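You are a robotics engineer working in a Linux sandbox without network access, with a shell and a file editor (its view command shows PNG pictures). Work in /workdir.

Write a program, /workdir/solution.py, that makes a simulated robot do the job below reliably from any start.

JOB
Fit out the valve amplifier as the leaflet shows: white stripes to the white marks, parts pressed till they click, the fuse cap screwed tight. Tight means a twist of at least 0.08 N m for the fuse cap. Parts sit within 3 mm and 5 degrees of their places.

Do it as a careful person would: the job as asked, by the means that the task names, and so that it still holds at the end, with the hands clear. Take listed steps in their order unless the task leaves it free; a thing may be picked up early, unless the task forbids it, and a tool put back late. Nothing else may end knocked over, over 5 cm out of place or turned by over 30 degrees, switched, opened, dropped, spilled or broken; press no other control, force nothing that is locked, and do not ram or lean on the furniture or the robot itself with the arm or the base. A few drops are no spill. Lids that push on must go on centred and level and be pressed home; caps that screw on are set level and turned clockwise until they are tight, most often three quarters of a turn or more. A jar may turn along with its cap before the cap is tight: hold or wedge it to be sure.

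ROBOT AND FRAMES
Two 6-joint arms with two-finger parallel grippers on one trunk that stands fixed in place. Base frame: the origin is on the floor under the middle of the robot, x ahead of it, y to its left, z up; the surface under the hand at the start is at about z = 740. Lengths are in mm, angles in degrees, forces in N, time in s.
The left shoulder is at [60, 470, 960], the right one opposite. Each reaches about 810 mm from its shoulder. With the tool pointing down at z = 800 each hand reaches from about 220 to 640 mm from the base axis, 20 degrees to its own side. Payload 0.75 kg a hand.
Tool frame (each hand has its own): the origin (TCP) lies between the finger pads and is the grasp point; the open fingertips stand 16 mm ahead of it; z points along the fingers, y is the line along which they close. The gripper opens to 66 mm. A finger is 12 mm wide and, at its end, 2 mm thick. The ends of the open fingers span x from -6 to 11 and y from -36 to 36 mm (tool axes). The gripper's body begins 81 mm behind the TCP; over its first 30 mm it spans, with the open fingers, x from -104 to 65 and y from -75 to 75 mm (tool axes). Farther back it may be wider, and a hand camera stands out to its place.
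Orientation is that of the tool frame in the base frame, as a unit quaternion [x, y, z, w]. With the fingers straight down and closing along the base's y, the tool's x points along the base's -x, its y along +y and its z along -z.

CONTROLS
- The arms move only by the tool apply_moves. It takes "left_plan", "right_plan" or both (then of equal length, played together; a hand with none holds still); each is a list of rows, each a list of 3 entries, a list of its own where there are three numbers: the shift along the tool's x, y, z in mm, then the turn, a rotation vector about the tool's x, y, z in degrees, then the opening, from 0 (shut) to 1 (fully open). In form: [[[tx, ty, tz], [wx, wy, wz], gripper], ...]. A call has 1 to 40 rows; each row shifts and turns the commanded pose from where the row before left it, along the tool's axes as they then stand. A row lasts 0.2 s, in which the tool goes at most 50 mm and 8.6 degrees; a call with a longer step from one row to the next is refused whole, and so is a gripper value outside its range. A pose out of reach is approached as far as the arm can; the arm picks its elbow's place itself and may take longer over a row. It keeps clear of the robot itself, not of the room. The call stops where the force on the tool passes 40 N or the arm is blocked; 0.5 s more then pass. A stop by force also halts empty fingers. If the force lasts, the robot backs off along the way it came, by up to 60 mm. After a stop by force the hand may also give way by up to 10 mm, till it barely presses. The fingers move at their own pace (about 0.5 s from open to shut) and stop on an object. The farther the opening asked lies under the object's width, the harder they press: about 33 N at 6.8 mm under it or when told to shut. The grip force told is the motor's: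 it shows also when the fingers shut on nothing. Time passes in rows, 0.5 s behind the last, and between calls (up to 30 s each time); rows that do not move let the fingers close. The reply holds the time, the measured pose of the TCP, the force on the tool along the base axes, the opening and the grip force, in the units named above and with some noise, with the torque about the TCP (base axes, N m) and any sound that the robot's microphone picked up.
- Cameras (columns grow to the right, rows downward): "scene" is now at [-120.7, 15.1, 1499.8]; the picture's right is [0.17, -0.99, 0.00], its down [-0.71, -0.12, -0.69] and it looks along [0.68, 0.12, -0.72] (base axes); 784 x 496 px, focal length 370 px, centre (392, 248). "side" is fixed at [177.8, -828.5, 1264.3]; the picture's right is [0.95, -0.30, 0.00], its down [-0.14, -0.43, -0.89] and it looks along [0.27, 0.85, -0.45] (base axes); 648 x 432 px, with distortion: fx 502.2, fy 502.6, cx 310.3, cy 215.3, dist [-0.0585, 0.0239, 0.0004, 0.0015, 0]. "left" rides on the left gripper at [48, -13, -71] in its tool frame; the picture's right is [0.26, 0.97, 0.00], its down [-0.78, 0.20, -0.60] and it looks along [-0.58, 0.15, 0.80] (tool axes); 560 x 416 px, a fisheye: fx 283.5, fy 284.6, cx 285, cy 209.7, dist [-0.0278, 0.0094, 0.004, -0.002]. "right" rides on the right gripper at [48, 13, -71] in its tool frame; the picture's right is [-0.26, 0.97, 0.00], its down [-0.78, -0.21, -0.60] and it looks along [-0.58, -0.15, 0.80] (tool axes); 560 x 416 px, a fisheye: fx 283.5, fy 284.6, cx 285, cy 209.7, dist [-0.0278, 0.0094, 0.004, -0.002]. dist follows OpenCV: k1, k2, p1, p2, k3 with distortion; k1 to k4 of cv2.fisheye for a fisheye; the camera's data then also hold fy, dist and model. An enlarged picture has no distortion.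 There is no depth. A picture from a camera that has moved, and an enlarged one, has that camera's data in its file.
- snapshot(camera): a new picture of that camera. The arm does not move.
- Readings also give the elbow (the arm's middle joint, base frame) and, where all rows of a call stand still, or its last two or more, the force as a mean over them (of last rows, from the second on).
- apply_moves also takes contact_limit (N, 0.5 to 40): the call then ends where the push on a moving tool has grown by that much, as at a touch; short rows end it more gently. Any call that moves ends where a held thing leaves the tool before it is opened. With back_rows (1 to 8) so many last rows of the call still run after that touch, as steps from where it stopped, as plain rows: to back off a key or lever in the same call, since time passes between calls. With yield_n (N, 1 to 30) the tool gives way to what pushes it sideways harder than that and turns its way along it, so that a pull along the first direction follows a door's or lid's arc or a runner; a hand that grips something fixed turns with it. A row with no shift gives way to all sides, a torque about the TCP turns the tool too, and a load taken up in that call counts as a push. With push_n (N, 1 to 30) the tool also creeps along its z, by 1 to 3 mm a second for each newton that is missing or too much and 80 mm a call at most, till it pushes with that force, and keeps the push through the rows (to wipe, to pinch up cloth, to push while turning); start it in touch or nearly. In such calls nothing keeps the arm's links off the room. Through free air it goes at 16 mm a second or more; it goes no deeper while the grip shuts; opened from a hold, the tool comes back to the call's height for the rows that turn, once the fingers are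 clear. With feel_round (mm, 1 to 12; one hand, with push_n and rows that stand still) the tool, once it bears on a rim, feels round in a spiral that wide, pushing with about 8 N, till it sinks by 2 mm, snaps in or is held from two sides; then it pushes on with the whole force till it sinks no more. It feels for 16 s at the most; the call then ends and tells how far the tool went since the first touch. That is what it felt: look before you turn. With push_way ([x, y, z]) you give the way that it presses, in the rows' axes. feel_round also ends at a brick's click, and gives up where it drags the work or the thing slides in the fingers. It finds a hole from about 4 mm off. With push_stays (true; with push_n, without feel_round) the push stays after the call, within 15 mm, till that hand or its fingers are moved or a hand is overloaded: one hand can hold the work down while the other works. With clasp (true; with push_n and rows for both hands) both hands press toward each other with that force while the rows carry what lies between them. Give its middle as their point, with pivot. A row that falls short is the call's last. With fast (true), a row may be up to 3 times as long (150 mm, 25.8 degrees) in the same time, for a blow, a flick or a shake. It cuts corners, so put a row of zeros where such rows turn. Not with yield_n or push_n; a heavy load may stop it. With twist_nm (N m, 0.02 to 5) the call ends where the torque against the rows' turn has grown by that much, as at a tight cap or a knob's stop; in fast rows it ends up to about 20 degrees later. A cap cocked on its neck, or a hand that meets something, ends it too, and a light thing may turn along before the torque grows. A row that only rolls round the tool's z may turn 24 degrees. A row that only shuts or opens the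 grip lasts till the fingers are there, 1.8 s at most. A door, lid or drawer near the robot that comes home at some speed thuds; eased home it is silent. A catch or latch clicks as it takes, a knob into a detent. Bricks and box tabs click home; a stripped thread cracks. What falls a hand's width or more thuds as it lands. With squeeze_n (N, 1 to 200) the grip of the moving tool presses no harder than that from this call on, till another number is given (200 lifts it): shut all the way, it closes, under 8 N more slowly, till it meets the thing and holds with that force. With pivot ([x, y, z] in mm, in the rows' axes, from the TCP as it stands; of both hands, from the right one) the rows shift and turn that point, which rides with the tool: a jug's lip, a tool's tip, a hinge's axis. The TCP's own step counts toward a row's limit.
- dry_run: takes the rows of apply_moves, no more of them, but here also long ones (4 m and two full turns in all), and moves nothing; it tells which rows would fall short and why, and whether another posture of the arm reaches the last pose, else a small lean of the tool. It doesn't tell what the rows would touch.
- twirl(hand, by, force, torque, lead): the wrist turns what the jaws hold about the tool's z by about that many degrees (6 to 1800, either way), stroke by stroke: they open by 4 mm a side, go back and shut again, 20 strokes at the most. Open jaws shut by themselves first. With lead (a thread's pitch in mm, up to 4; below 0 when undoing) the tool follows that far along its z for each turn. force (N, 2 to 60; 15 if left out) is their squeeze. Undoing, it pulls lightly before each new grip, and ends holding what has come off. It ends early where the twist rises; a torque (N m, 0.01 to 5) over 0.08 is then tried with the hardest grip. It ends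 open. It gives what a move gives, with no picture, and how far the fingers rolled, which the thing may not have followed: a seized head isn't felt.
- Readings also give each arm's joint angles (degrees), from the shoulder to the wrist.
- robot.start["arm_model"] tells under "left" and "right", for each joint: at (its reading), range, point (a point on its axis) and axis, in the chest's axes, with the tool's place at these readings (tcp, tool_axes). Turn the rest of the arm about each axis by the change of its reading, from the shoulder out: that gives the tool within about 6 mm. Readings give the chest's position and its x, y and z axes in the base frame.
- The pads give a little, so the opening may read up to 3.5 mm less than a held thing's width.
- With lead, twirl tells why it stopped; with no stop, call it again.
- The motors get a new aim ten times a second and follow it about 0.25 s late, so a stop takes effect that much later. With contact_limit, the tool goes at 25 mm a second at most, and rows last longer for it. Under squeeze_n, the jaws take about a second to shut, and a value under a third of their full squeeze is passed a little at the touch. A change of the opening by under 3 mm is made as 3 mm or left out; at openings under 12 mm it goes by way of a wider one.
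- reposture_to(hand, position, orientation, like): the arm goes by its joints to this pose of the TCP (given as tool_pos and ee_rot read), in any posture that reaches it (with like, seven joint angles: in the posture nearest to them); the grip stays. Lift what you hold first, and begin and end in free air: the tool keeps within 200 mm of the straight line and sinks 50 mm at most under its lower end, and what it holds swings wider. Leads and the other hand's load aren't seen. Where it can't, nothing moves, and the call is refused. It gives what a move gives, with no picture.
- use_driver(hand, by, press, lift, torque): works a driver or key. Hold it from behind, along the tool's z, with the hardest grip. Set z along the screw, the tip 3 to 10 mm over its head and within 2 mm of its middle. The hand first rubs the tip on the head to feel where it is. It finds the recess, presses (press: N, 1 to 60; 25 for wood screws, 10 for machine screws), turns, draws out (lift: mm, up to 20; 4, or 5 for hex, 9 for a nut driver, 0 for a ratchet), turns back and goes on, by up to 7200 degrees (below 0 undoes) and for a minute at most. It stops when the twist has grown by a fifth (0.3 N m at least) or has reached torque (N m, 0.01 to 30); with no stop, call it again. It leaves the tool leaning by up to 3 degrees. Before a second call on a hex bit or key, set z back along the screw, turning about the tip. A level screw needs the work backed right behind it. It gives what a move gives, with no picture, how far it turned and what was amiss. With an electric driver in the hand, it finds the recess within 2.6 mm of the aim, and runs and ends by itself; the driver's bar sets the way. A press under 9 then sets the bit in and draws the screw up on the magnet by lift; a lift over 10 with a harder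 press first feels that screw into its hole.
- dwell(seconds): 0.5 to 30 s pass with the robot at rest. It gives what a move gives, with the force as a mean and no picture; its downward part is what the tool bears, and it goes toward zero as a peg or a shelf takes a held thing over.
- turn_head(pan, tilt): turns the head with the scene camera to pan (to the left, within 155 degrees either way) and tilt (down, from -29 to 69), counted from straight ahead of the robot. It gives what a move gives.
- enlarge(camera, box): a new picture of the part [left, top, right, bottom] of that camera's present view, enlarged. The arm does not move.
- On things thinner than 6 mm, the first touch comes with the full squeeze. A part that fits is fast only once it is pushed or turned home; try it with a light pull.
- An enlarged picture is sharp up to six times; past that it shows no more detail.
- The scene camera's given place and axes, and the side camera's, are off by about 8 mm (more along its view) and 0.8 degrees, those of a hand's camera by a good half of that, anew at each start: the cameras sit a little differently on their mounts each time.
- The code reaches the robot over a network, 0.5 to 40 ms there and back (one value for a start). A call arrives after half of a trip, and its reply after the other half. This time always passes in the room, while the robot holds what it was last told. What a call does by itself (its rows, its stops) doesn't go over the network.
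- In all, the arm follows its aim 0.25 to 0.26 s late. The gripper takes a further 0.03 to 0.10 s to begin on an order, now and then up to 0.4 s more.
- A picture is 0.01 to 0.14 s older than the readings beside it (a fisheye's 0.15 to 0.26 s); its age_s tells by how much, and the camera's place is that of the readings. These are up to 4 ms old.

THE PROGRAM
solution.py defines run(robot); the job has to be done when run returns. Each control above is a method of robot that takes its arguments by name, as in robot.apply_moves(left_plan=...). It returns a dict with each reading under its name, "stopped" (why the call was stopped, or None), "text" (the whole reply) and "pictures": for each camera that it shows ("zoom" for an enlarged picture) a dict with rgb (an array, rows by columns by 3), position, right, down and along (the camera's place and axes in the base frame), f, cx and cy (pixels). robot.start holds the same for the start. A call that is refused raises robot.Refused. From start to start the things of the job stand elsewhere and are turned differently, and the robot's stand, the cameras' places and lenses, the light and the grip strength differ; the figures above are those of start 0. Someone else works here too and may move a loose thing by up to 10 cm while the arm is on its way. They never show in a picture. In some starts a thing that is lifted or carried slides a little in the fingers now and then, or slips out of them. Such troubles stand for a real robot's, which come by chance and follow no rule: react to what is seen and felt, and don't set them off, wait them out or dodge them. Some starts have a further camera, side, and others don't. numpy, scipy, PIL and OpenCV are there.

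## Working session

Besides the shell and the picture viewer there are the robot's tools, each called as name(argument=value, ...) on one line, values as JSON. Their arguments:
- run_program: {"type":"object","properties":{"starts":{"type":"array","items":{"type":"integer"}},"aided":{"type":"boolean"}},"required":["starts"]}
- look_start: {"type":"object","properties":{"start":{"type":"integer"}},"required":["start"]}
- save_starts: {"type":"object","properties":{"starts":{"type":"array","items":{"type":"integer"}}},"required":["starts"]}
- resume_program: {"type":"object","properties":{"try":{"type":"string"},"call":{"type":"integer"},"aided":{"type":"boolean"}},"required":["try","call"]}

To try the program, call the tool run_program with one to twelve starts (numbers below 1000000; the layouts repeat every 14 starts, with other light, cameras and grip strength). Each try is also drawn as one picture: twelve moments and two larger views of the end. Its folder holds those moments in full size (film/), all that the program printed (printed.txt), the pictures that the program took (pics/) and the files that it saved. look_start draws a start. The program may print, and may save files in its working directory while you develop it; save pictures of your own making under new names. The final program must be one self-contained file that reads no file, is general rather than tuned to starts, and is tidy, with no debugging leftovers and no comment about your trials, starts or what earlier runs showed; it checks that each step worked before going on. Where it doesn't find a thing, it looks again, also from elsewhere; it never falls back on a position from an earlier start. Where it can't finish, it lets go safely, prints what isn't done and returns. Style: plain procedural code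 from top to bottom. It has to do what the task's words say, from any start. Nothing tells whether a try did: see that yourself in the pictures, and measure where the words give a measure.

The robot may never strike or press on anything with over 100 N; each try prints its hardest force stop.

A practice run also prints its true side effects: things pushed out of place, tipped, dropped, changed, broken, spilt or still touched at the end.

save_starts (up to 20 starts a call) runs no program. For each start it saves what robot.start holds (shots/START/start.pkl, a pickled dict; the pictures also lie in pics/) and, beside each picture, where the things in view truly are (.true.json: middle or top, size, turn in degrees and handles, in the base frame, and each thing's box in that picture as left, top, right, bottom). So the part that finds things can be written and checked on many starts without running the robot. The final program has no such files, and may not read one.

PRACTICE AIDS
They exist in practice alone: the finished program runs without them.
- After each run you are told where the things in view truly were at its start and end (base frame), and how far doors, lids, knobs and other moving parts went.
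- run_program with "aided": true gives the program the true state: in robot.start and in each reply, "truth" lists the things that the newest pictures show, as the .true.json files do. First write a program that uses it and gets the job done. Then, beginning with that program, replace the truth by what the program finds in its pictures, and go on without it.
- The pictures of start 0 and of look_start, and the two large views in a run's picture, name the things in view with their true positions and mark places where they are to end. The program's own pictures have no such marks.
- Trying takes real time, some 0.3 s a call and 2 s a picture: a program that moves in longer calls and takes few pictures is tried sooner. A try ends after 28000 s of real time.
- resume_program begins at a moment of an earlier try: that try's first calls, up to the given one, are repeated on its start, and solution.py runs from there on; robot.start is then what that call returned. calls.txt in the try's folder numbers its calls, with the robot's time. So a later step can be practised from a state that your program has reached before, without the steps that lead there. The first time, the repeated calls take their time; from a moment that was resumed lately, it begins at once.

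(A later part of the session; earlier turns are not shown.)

```bash
cd /workdir/runs; cut -c1-230 014_start6/out.txt | grep -v '^ *File\|^    ' | head -90; grep fit 014_start0/out.txt | cut -c1-150
```

```text
   2.0 #3   TEXT apply_moves None left joints allow a turn about the tool's z of: [150.0, -190.0] | right joints allow a turn about the tool's z of: [190.0, -150.0]
   7.0 #7   fit v2 scene find_chassis score 0.24 sup 134 moved [-3.4 22.6 -0.   0.  -0.  -0. ]
   7.0 #7   fit v2 scene find_chassis score 0.20 sup 124 moved [-20.5 -17.    0.   -0.    0.   -2.8]
   7.0 #7   fit v2 scene find_chassis score 0.88 sup 554 moved [ 3.2  1.5 -0.   0.   0.   0.1]
   7.0 #7   fit v2 scene find_chassis score 0.18 sup 112 moved [ 19.6 -23.4   0.    0.    0.    0.3]
   7.0 #8   TEXT apply_moves None left joints allow a turn about the tool's z of: [150.0, -190.0]
   9.3 #8 grip ['left', 30] 30.10 cpu 0.0
   9.3 #9   fit v3 left camera_sighting score 0.85 sup 79 moved [ 2.7  0.7 -1.6 -0.2 -0.2  0.5]
   9.3 #9   fit v3 left camera_sighting score 0.88 sup 83 moved [ 0.   0.1 -0.1  0.2 -0.3  0.4]
   9.3 #10   TEXT apply_moves None left joints allow a turn about the tool's z of: [150.0, -190.0]
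  10.4 #10 grip ['left', 66.0] 66.00 cpu 0.0
  10.4 #11   fit v4 left camera_sighting score 0.84 sup 77 moved [-0.1 -0.  -0.1  0.   0.1 -0.2]
  10.4 #11   fit v4 left camera_sighting score 0.84 sup 77 moved [ 0.  -0.  -0.  -0.   0.1 -0.1]
  10.4 #12   TEXT apply_moves None left joints allow a turn about the tool's z of: [170.0, -170.0]
  14.3 #13   fit v5 left camera_sighting score 0.82 sup 537 moved [-12.1 -19.4  -3.5  -1.6  -0.1   0.2]
  14.3 #13   fit v5 left camera_sighting score 0.82 sup 538 moved [-0.  0.  0.  0. -0. -0.]
  14.3 #14   TEXT apply_moves None left joints allow a turn about the tool's z of: [50.0, -300.0]
  19.9 #15   fit v6 left camera_sighting score 0.83 sup 564 moved [ 1.  -1.  -1.  -0.3  0.   0. ]
  19.9 #15   fit v6 left camera_sighting score 0.83 sup 564 moved [-0. -0.  0. -0.  0.  0.]
  19.9 #16   TEXT apply_moves None left joints allow a turn about the tool's z of: [240.0, -100.0]
  25.2 #17   fit v7 left camera_sighting score 0.76 sup 423 moved [ 1.2  0.4  1.1  0.  -0.2 -0. ]
  25.2 #17   fit v7 left camera_sighting score 0.76 sup 423 moved [-0. -0.  0. -0. -0.  0.]
  25.2 #18   TEXT apply_moves None left joints allow a turn about the tool's z of: [300.0, -40.0]
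  31.1 #19   fit v8 left camera_sighting score 0.87 sup 362 moved [ 0.3 -0.5 -0.1 -0.1 -0.5 -0. ]
  31.1 #19   fit v8 left camera_sighting score 0.87 sup 362 moved [ 0. -0.  0. -0. -0. -0.]
  31.1 #20   TEXT apply_moves None left joints allow a turn about the tool's z of: [130.0, -210.0]
  36.0 #21   fit v9 left camera_sighting score 0.79 sup 482 moved [ 0.6 -0.1 -0.4  0.1 -0.   0.2]
  36.0 #21   fit v9 left camera_sighting score 0.79 sup 482 moved [ 0.  0. -0.  0.  0.  0.]
  36.0 #22   TEXT apply_moves None left joints allow a turn about the tool's z of: [150.0, -190.0]
  39.9 #23   TEXT apply_moves None right joints allow a turn about the tool's z of: [190.0, -150.0]
  40.8 #23 grip ['right', 30] 30.10 cpu 0.0
  40.8 #24   fit v10 right camera_sighting score 0.84 sup 78 moved [-2.   0.7  3.2 -0.  -0.2 -0.5]
  40.8 #24   fit v10 right camera_sighting score 0.90 sup 83 moved [ 0.1 -0.1 -0.1 -0.4 -0.2 -0.8]
  40.8 #25   TEXT apply_moves None right joints allow a turn about the tool's z of: [190.0, -150.0]
  42.1 #25 grip ['right', 66.0] 66.00 cpu 0.0
  42.1 #26   fit v11 right camera_sighting score 0.82 sup 75 moved [-0.1 -0.  -0.1 -0.1  0.1 -0. ]
  42.1 #26   fit v11 right camera_sighting score 0.81 sup 74 moved [ 0.  -0.  -0.1 -0.1  0.2 -0.1]
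  42.1 #27   TEXT apply_moves None right joints allow a turn about the tool's z of: [170.0, -170.0]
  46.9 #28   fit v12 right camera_sighting score 0.82 sup 553 moved [ 9.6 -8.2 -4.7 -1.5 -0.6 -0.9]
  46.9 #28   fit v12 right camera_sighting score 0.82 sup 553 moved [0. 0. 0. 0. 0. 0.]
  46.9 #29   TEXT apply_moves None right joints allow a turn about the tool's z of: [40.0, -300.0]
  52.5 #30   fit v13 right camera_sighting score 0.86 sup 439 moved [ 0.5 -0.2 -0.4  0.1  0.  -0. ]
  52.5 #30   fit v13 right camera_sighting score 0.86 sup 439 moved [-0.  0. -0.  0.  0.  0.]
  52.5 #31   TEXT apply_moves None right joints allow a turn about the tool's z of: [230.0, -110.0]
  57.8 #32   fit v14 right camera_sighting score 0.81 sup 490 moved [-1.2 -1.4  1.  -0.1  0.1  0.4]
  57.8 #32   fit v14 right camera_sighting score 0.81 sup 490 moved [ 0. -0. -0. -0.  0.  0.]
  57.8 #33   TEXT apply_moves None right joints allow a turn about the tool's z of: [300.0, -40.0]
  63.9 #34   fit v15 right camera_sighting score 0.86 sup 497 moved [ 1.  -0.2 -0.8  0.2 -0.1 -0. ]
  63.9 #34   fit v15 right camera_sighting score 0.86 sup 497 moved [-0.  0. -0.  0.  0. -0.]
  63.9 #35   TEXT apply_moves None right joints allow a turn about the tool's z of: [150.0, -200.0]
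  69.0 #36   fit v16 right camera_sighting score 0.83 sup 477 moved [ 1.4  0.  -0.8  0.1 -0.1 -0. ]
  69.0 #36   fit v16 right camera_sighting score 0.83 sup 476 moved [-0. -0. -0. -0. -0. -0.]
  69.0 #37   TEXT apply_moves None right joints allow a turn about the tool's z of: [190.0, -150.0]
  74.3 #38   fit v17 scene camera_sighting score 0.89 sup 564 moved [ 8.  18.  -6.3  0.7 -0.  -0.3]
  74.3 #38   fit v17 scene camera_sighting score 0.90 sup 564 moved [-0.   0.2 -0.2  0.   0.   0. ]
  74.3 #38 chassis [554.9  60.9 788.   -0.   -0.  -90. ]
  74.3 #44 survey 13s 15 of 15 transfo/s83(577,-292) capacit/l82(711,-285) capacit/l80(654,-199) fuse ca/s86(621,-164) black k/s79(379,-344) brown-b/l46(705,391) large v/l57(699,228) large v/l55(532,490) screen/l80(436,397) screen
  74.3 #44 CHECKPOINT surveyed
  74.3 #44 goal [348.   54.8 788.    0.    0.  -90. ] backdrop [array([ 783.6, -138.1,  740. ])]
  74.3 #44 choose_handles [] [('left', array([-105.,  -18.,   12.]), 0, np.float64(0.3)), ('right', array([105., -18.,  12.]), 15, np.float64(1.0))] cpu 0.1
  74.3 #45   TEXT apply_moves None left joints allow a turn about the tool's z of: [110.0, -230.0]
  93.2 #45 travel ['left']  cpu 0.1
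  93.2 #46   TEXT apply_moves None left joints allow a turn about the tool's z of: [110.0, -230.0]
  95.1 #47   TEXT apply_moves None left joints allow a turn about the tool's z of: [110.0, -230.0]
  96.0 #48   TEXT apply_moves None right joints allow a turn about the tool's z of: [30.0, -310.0]
 100.4 #48 travel ['right']  cpu 0.1
 100.4 #49   TEXT apply_moves None right joints allow a turn about the tool's z of: [30.0, -310.0]
 102.2 #50   TEXT apply_moves None right joints allow a turn about the tool's z of: [30.0, -310.0]
 103.1 #51   TEXT apply_moves None right joints allow a turn about the tool's z of: [30.0, -310.0]
 104.0 #52   TEXT apply_moves None right joints allow a turn about the tool's z of: [30.0, -310.0]
 104.9 #53   TEXT apply_moves None left joints allow a turn about the tool's z of: [110.0, -230.0]
 105.8 #53 grip ['left', 0] 28.80 cpu 0.0
 105.8 #54   TEXT apply_moves None right joints allow a turn about the tool's z of: [30.0, -310.0]
 106.7 #54 grip ['right', 0] 27.90 cpu 0.0
 106.7 #55   TEXT apply_moves None left joints allow a turn about the tool's z of: [110.0, -230.0] | right joints allow a turn about the tool's z of: [30.0, -310.0]
 107.8 #55 drag [554.9  60.9 -90. ] pulls [-4.  -0.1 -4.  -0.1] F [22.  -9.5 -2.6] [20.9 10.4  0.3] w [28.8, 27.9] dev [ 0.8 -1.5 -0.7] [1.2 0.8 0.6] z [np.float64(15.8), np.float64(14.5)]
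 107.8 #56   TEXT apply_moves None left joints allow a turn about the tool's z of: [120.0, -230.0] | right joints allow a turn about the tool's z of: [30.0, -310.0]
 109.2 #56 drag [533.   59.  -90.4] pulls [-4.1 -0.1 -3.9  0.1] F [15.4 -3.9  0.1] [18.7  8.5 -0.1] w [28.8, 27.9] dev [ 0.9 -1.6 -1.2] [1.3 0.9 0.3] z [np.float64(16.0), np.float64(14.8)]
 109.2 #57   TEXT apply_moves None left joints allow a turn about the tool's z of: [120.0, -230.0] | right joints allow a turn about the tool's z of: [30.0, -310.0]
 110.3 #57 drag [511.1  58.4 -90.3] pulls [-4.1 -0.1 -3.9  0.1] F [20.4 -7.3 -2.5] [18.2  7.2 -0.3] w [28.8, 27.9] dev [ 1.  -1.5 -1.5] [0.9 0.5 0.2] z [np.float64(16.0), np.float64(14.8)]
 110.3 #58   TEXT apply_moves None left joints allow a turn about the tool's z of: [120.0, -220.0] | right joints allow a turn about the tool's z of: [30.0, -320.0]
 111.4 #58 drag [490.4  57.9 -90.4] pulls [-4.2 -0.1 -4.   0.1] F [18.2 -7.  -5.8] [16.5  9.   0.3] w [19.5, 27.9] dev [ 0.6 -1.6 -0.4] [0.8 0.5 0.2] z [np.float64(18.4), np.float64(14.5)]
 111.4 #59   TEXT apply_moves None left joints allow a turn about the tool's z of: [120.0, -220.0] | right joints allow a turn about the tool's z of: [30.0, -320.0]
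 112.3 #59 drag [470.4  57.3 -90.3] pulls [-4.4 -0.2 -4.3  0.2] F [-8.6  7.3  3.1] [-10.9 -12.3   3.4] w [19.5, 27.9] dev [-0.1 -0.1  0.2] [ 0.1 -0.2 -0. ] z [np.float64(18.2), np.float64(14.5)]
 112.3 #60   TEXT apply_moves None left joints allow a turn about the tool's z of: [120.0, -220.0]
 113.2 #60 grip ['left', 42] 41.50 cpu 0.0
 113.2 #61   TEXT apply_moves None right joints allow a turn about the tool's z of: [30.0, -320.0]
 115.0 #61 grip ['right', 42] 41.90 cpu 0.0
 115.0 #62   TEXT apply_moves None left joints allow a turn about the tool's z of: [120.0, -220.0]
 116.5 #63   TEXT apply_moves None right joints allow a turn about the tool's z of: [30.0, -320.0]
   5.9 #7   fit v2 scene find_chassis score 0.19 sup 119 moved [-14.7 -17.3   0.    0.    0.   -0.2]
   5.9 #7   fit v2 scene find_chassis score 0.51 sup 269 moved [-0.  -2.8  0.  -0.   0.   0.4]
   5.9 #7   fit v2 scene find_chassis score 0.16 sup 99 moved [ 16.4 -21.    0.    0.   -0.   -0.1]
   5.9 #7   fit v2 scene find_chassis score 0.21 sup 130 moved [-0.9  8.3  0.  -0.  -0.   1.9]
   8.4 #9   fit v3 left camera_sighting score 0.87 sup 80 moved [-2.8 -3.   6.   0.4 -0.2  0.2]
   8.4 #9   fit v3 left camera_sighting score 0.90 sup 84 moved [ 0.   0.1 -0.   0.3 -0.3  0.5]
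   9.6 #11   fit v4 left camera_sighting score 0.84 sup 77 moved [-0.4  0.   0.6  0.1  0.1 -0.1]
   9.6 #11   fit v4 left camera_sighting score 0.83 sup 77 moved [ 0.   0.  -0.   0.   0.2  0. ]
  13.5 #13   fit v5 left camera_sighting score 0.73 sup 441 moved [ -7.9 -18.8   9.8  -0.4   4.7   0.6]
  13.5 #13   fit v5 left camera_sighting score 0.73 sup 441 moved [-0.  -0.  -0.   0.   0.1 -0. ]
  18.7 #15   fit v6 left camera_sighting score 0.77 sup 468 moved [-0.9 -0.6  0.5 -0.   0.1  0.2]
  18.7 #15   fit v6 left camera_sighting score 0.77 sup 468 moved [ 0.  0.  0.  0. -0.  0.]
  24.0 #17   fit v7 left camera_sighting score 0.74 sup 373 moved [-1.2 -1.1  1.7 -0.2  0.1 -0.2]
  24.0 #17   fit v7 left camera_sighting score 0.74 sup 373 moved [-0. -0. -0.  0.  0. -0.]
  29.8 #19   fit v8 left camera_sighting score 0.76 sup 389 moved [-0.5 -0.3  0.2 -0.1  0.3 -0. ]
  29.8 #19   fit v8 left camera_sighting score 0.76 sup 389 moved [ 0. -0.  0. -0.  0. -0.]
  34.9 #21   fit v9 left camera_sighting score 0.70 sup 431 moved [-0.6  0.7  1.1  0.1  0.3  0.1]
  34.9 #21   fit v9 left camera_sighting score 0.70 sup 431 moved [-0. -0. -0.  0.  0.  0.]
  39.9 #24   fit v10 right camera_sighting score 0.83 sup 78 moved [ 2.  -1.4 -2.6 -0.2 -0.2 -0.4]
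  39.9 #24   fit v10 right camera_sighting score 0.88 sup 83 moved [ 0.1 -0.1 -0.2 -0.4 -0.2 -0.7]
  41.4 #26   fit v11 right camera_sighting score 0.88 sup 81 moved [-0.2 -0.1  0.2 -0.1  0.2  0.1]
  41.4 #26   fit v11 right camera_sighting score 0.88 sup 81 moved [ 0.  -0.  -0.1 -0.1  0.2 -0. ]
  46.2 #28   fit v12 right camera_sighting score 0.73 sup 434 moved [-15.9  -6.2  -4.8  -0.6   3.    1.9]
  46.2 #28   fit v12 right camera_sighting score 0.73 sup 434 moved [ 0. -0. -0.  0. -0.  0.]
  51.9 #30   fit v13 right camera_sighting score 0.79 sup 317 moved [ 0.2 -0.6 -0.   0.1 -0.3  0.1]
  51.9 #30   fit v13 right camera_sighting score 0.79 sup 317 moved [-0.  0.  0.  0. -0.  0.]
  57.2 #32   fit v14 right camera_sighting score 0.68 sup 382 moved [ 2.2  4.3 -2.4  0.5  0.2  0.5]
  57.2 #32   fit v14 right camera_sighting score 0.68 sup 381 moved [ 0. -0. -0.  0. -0.  0.]
  63.3 #34   fit v15 right camera_sighting score 0.77 sup 447 moved [ 0.1 -0.8  0.7 -0.2 -0.2  0.1]
  63.3 #34   fit v15 right camera_sighting score 0.77 sup 445 moved [-0.  0.  0.  0. -0. -0.]
  68.6 #36   fit v16 right camera_sighting score 0.75 sup 277 moved [ 0.7 -0.1 -0.3 -0.  -0.4  0.1]
  68.6 #36   fit v16 right camera_sighting score 0.75 sup 277 moved [ 0. -0. -0. -0. -0.  0.]
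  74.2 #38   fit v17 scene camera_sighting score 0.85 sup 444 moved [-17.2  -1.3 -17.8   0.9   0.1  -1.1]
  74.2 #38   fit v17 scene camera_sighting score 0.85 sup 444 moved [ 0. -0. -0.  0.  0. -0.]
```

```bash
cd /workdir/runs; grep -v ' fit v' 014_start5/out.txt | cut -c1-200 | tail -42; grep -v ' fit v' 014_start10/out.txt | cut -c1-200 | tail -28
```

```text
 146.7 #75   TEXT apply_moves None left joints allow a turn about the tool's z of: [300.0, -40.0] | right joints allow a turn about the tool's z of: [190.0, -150.0]
 147.8 #75 drag [ 417.7   26.3 -167.9] pulls [-4.  -0.3 -4.  -0.3] F [-7.4 14.7  4.6] [10.8 -7.9  1. ] w [28.8, 17.8] dev [-2.4  0.3  3.7] [-2.5 -0.4  6.4] z [np.float64(11.3), np.float64(14.8)]
 147.8 #76   TEXT apply_moves None left joints allow a turn about the tool's z of: [300.0, -40.0] | right joints allow a turn about the tool's z of: [190.0, -150.0]
 148.9 #76 drag [ 415.1   25.6 -169.2] pulls [-4.3 -1.  -5.2  0.5] F [-1.6 12.5  5.5] [  9.6 -12.6   1.7] w [29.0, 18.1] dev [-3.1  0.7  3.9] [-3.8 -0.8  7.5] z [np.float64(11.3), np.float64(15.1)]
 148.9 #77   TEXT apply_moves None left joints allow a turn about the tool's z of: [300.0, -40.0] | right joints allow a turn about the tool's z of: [190.0, -150.0]
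 150.0 #77 drag [ 412.1   25.6 -170.6] pulls [-4.5 -1.8 -6.3  1.3] F [-5.4 16.7  1. ] [  9.  -15.1   3.9] w [29.1, 18.3] dev [-3.5  1.1  4.2] [-5.1 -0.9  8.8] z [np.float64(11.4), np.float64(15.1)]
 150.0 #78   TEXT apply_moves None left joints allow a turn about the tool's z of: [300.0, -40.0] | right joints allow a turn about the tool's z of: [190.0, -150.0]
 151.2 #78 drag [ 407.    25.3 -173.2] pulls [-4.6 -2.4 -6.9  1.9] F [-6.8 19.7  5.5] [ 10.5 -17.7   9.5] w [28.8, 18.3] dev [-3.9  1.5  4.1] [-5.9 -0.9  9.2] z [np.float64(11.2), np.float64(14.9)]
 151.2 #79   TEXT apply_moves None left joints allow a turn about the tool's z of: [300.0, -40.0] | right joints allow a turn about the tool's z of: [190.0, -160.0]
 152.2 #79 drag [ 400.7   24.3 -176.7] pulls [-4.4 -2.7 -7.2  2.4] F [ 0.  11.8  3.5] [  8.8 -16.4   4. ] w [19.5, 18.5] dev [-3.3  2.9  1.7] [-6.4 -0.7  5.8] z [np.float64(14.4), np.float64(14.9)]
 152.2 #80   TEXT apply_moves None left joints allow a turn about the tool's z of: [300.0, -50.0] | right joints allow a turn about the tool's z of: [180.0, -160.0]
 153.3 #80 drag [392.1  20.2 177. ] pulls [-3.5 -1.5 -6.1  2.2] F [-7.8  6.   8. ] [ 6.5 13.4 -0.2] w [18.8, 17.5] dev [-0.4  0.2 -1.2] [-0.1 -0.2 -0.3] z [np.float64(13.7), np.float64(13.9)]
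 153.3 #81   TEXT apply_moves None left joints allow a turn about the tool's z of: [300.0, -50.0]
 154.2 #81 grip ['left', 42] 41.70 cpu 0.0
 154.2 #82   TEXT apply_moves None right joints allow a turn about the tool's z of: [180.0, -160.0]
 155.1 #82 grip ['right', 32] 32.30 cpu 0.0
 155.1 #83   TEXT apply_moves None left joints allow a turn about the tool's z of: [300.0, -50.0]
 156.7 #84   TEXT apply_moves None right joints allow a turn about the tool's z of: [180.0, -160.0]
 158.2 #85   TEXT apply_moves None left joints allow a turn about the tool's z of: [150.0, -190.0]
 162.4 #85 travel ['left']  cpu 0.1
 162.4 #85 TROUBLE there is no free way for the arm in ['run', 'slide_chassis', 'park', 'travel']
 162.4 #85 CRASH Traceback (most recent call last):
  File "solution.py", line 1754, in run
    try: body(Proxy(robot))
         ~~~~^^^^^^^^^^^^^^
  File "solution.py", line 1773, in run
    slide_chassis(); survey(jobs); checkpoint('slid')
    ~~~~~~~~~~~~~^^
  File "solution.py", line 1662, in slide_chassis
    park(*HANDS)
    ~~~~^^^^^^^^
  File "solution.py", line 1264, in park
    travel(hand, HOME[hand])
    ~~~~~~^^^^^^^^^^^^^^^^^^
  File "solution.py", line 1745, in g
    t=time.process_time(); r=f(*a,**k); log(name,[x if isinstance(x,(str,int)) else round(x,1) for x in a if isinstance(x,(str,int,float))],show(r,*a,**k),'cpu %.1f'%(time.process_time()-t)); return r
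                             ~^^^^^^^^
  File "solution.py", line 1258, in travel
    raise Trouble("there is no free way for the arm")
<run_path>.Trouble: there is no free way for the arm

 162.4 #85 END cpu 29.33
 113.7 #60   TEXT apply_moves None left joints allow a turn about the tool's z of: [160.0, -190.0] | right joints allow a turn about the tool's z of: [80.0, -260.0]
 114.8 #60 drag [479.7  64.7   3. ] pulls [-4.1 -3.2 -4.9 -1.1] F [22.6 -0.3 -5.4] [15.6  9.5  0.2] w [17.7, 28.1] dev [ 1.7 -0.  -0.3] [-0.3 -0.  -0.5] z [np.float64(17.9), np.float64(12.6)]
 114.8 #61   TEXT apply_moves None left joints allow a turn about the tool's z of: [160.0, -180.0] | right joints allow a turn about the tool's z of: [90.0, -260.0]
 116.2 #61 drag [465.9  56.7   3.4] pulls [-4.4 -3.5 -5.4 -0.9] F [19.7 -1.1 -3.4] [17.9 10.1  0. ] w [17.7, 28.1] dev [ 1.7  0.  -0.4] [-0.4  0.  -0.2] z [np.float64(17.9), np.float64(12.9)]
 116.2 #62   TEXT apply_moves None left joints allow a turn about the tool's z of: [160.0, -180.0] | right joints allow a turn about the tool's z of: [90.0, -250.0]
 117.4 #62 drag [450.8  48.1   3.6] pulls [-4.5 -3.8 -5.8 -0.7] F [20.8 -1.  -6.1] [16.5 10.7  0.3] w [17.9, 28.1] dev [ 2.2  0.1 -0.3] [-0.2  0.2 -0.2] z [np.float64(18.1), np.float64(13.0)]
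 117.4 #63   TEXT apply_moves None left joints allow a turn about the tool's z of: [160.0, -180.0] | right joints allow a turn about the tool's z of: [90.0, -250.0]
 118.8 #63 drag [436.8  40.8   3.7] pulls [-4.7 -4.1 -6.2 -0.5] F [18.8  0.5 -4.4] [16.1  6.8 -0.5] w [17.7, 28.1] dev [2.3 0.  0.3] [-0.6  0.3  0.3] z [np.float64(18.0), np.float64(13.4)]
 118.8 #64   TEXT apply_moves None left joints allow a turn about the tool's z of: [160.0, -180.0] | right joints allow a turn about the tool's z of: [90.0, -250.0]
 119.9 #64 drag [422.5  32.9   3. ] pulls [-4.8 -4.2 -6.4 -0.2] F [21.1  0.4 -8.2] [17.1  5.7  0.1] w [17.9, 28.1] dev [2.5 0.2 0. ] [-0.8  0.1  0.4] z [np.float64(17.7), np.float64(13.6)]
 119.9 #65   TEXT apply_moves None left joints allow a turn about the tool's z of: [160.0, -180.0] | right joints allow a turn about the tool's z of: [90.0, -250.0]
 120.9 #65 drag [410.1  26.8   2.3] pulls [-4.9 -4.4 -6.8  0.1] F [20.1 -1.  -8. ] [15.5  3.9  0.3] w [17.9, 28.1] dev [2.9 0.1 0.1] [-0.6  0.2  1.1] z [np.float64(18.0), np.float64(13.8)]
 120.9 #66   TEXT apply_moves None left joints allow a turn about the tool's z of: [160.0, -180.0] | right joints allow a turn about the tool's z of: [90.0, -250.0]
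 122.0 #66 drag [401.6  23.5   1. ] pulls [-5.  -4.5 -7.   0.5] F [ 14.1 -10.9  -7.4] [-2.3 -4.3  7.6] w [17.3, 27.9] dev [ 0.1 -0.2  0.5] [-0.   0.3  0. ] z [np.float64(17.7), np.float64(13.4)]
 122.0 #67   TEXT apply_moves None left joints allow a turn about the tool's z of: [160.0, -180.0]
 123.0 #67 grip ['left', 32] 32.30 cpu 0.0
 123.0 #68   TEXT apply_moves None right joints allow a turn about the tool's z of: [90.0, -250.0]
 124.8 #68 grip ['right', 42] 41.80 cpu 0.0
 124.8 #69   TEXT apply_moves None left joints allow a turn about the tool's z of: [160.0, -180.0]
 126.3 #70   TEXT apply_moves None right joints allow a turn about the tool's z of: [90.0, -260.0]
 127.9 #71   TEXT apply_moves None left joints allow a turn about the tool's z of: [150.0, -190.0]
 131.9 #71 travel ['left']  cpu 0.1
 131.9 #72   TEXT apply_moves None right joints allow a turn about the tool's z of: [190.0, -150.0]
 136.8 #72 travel ['right']  cpu 0.3
 136.8 #73 check_chassis [] (np.float64(2.665397384537795), array([402.3,  22.8, 788. ,   0. ,   0. ,   0.5])) cpu 0.4
 136.8 #79 survey 11s 15 of 15 transfo/s84(601,-305) capacit/l67(649,-179) capacit/l48(681,-371) fuse ca/s88(642,-238) black k/s83(450,-304) brown-b/l63(565,279) large v/l67(505,414) large v/l54(708,3
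 136.8 #79 CHECKPOINT slid
 136.8 #79 END cpu 40.51
```

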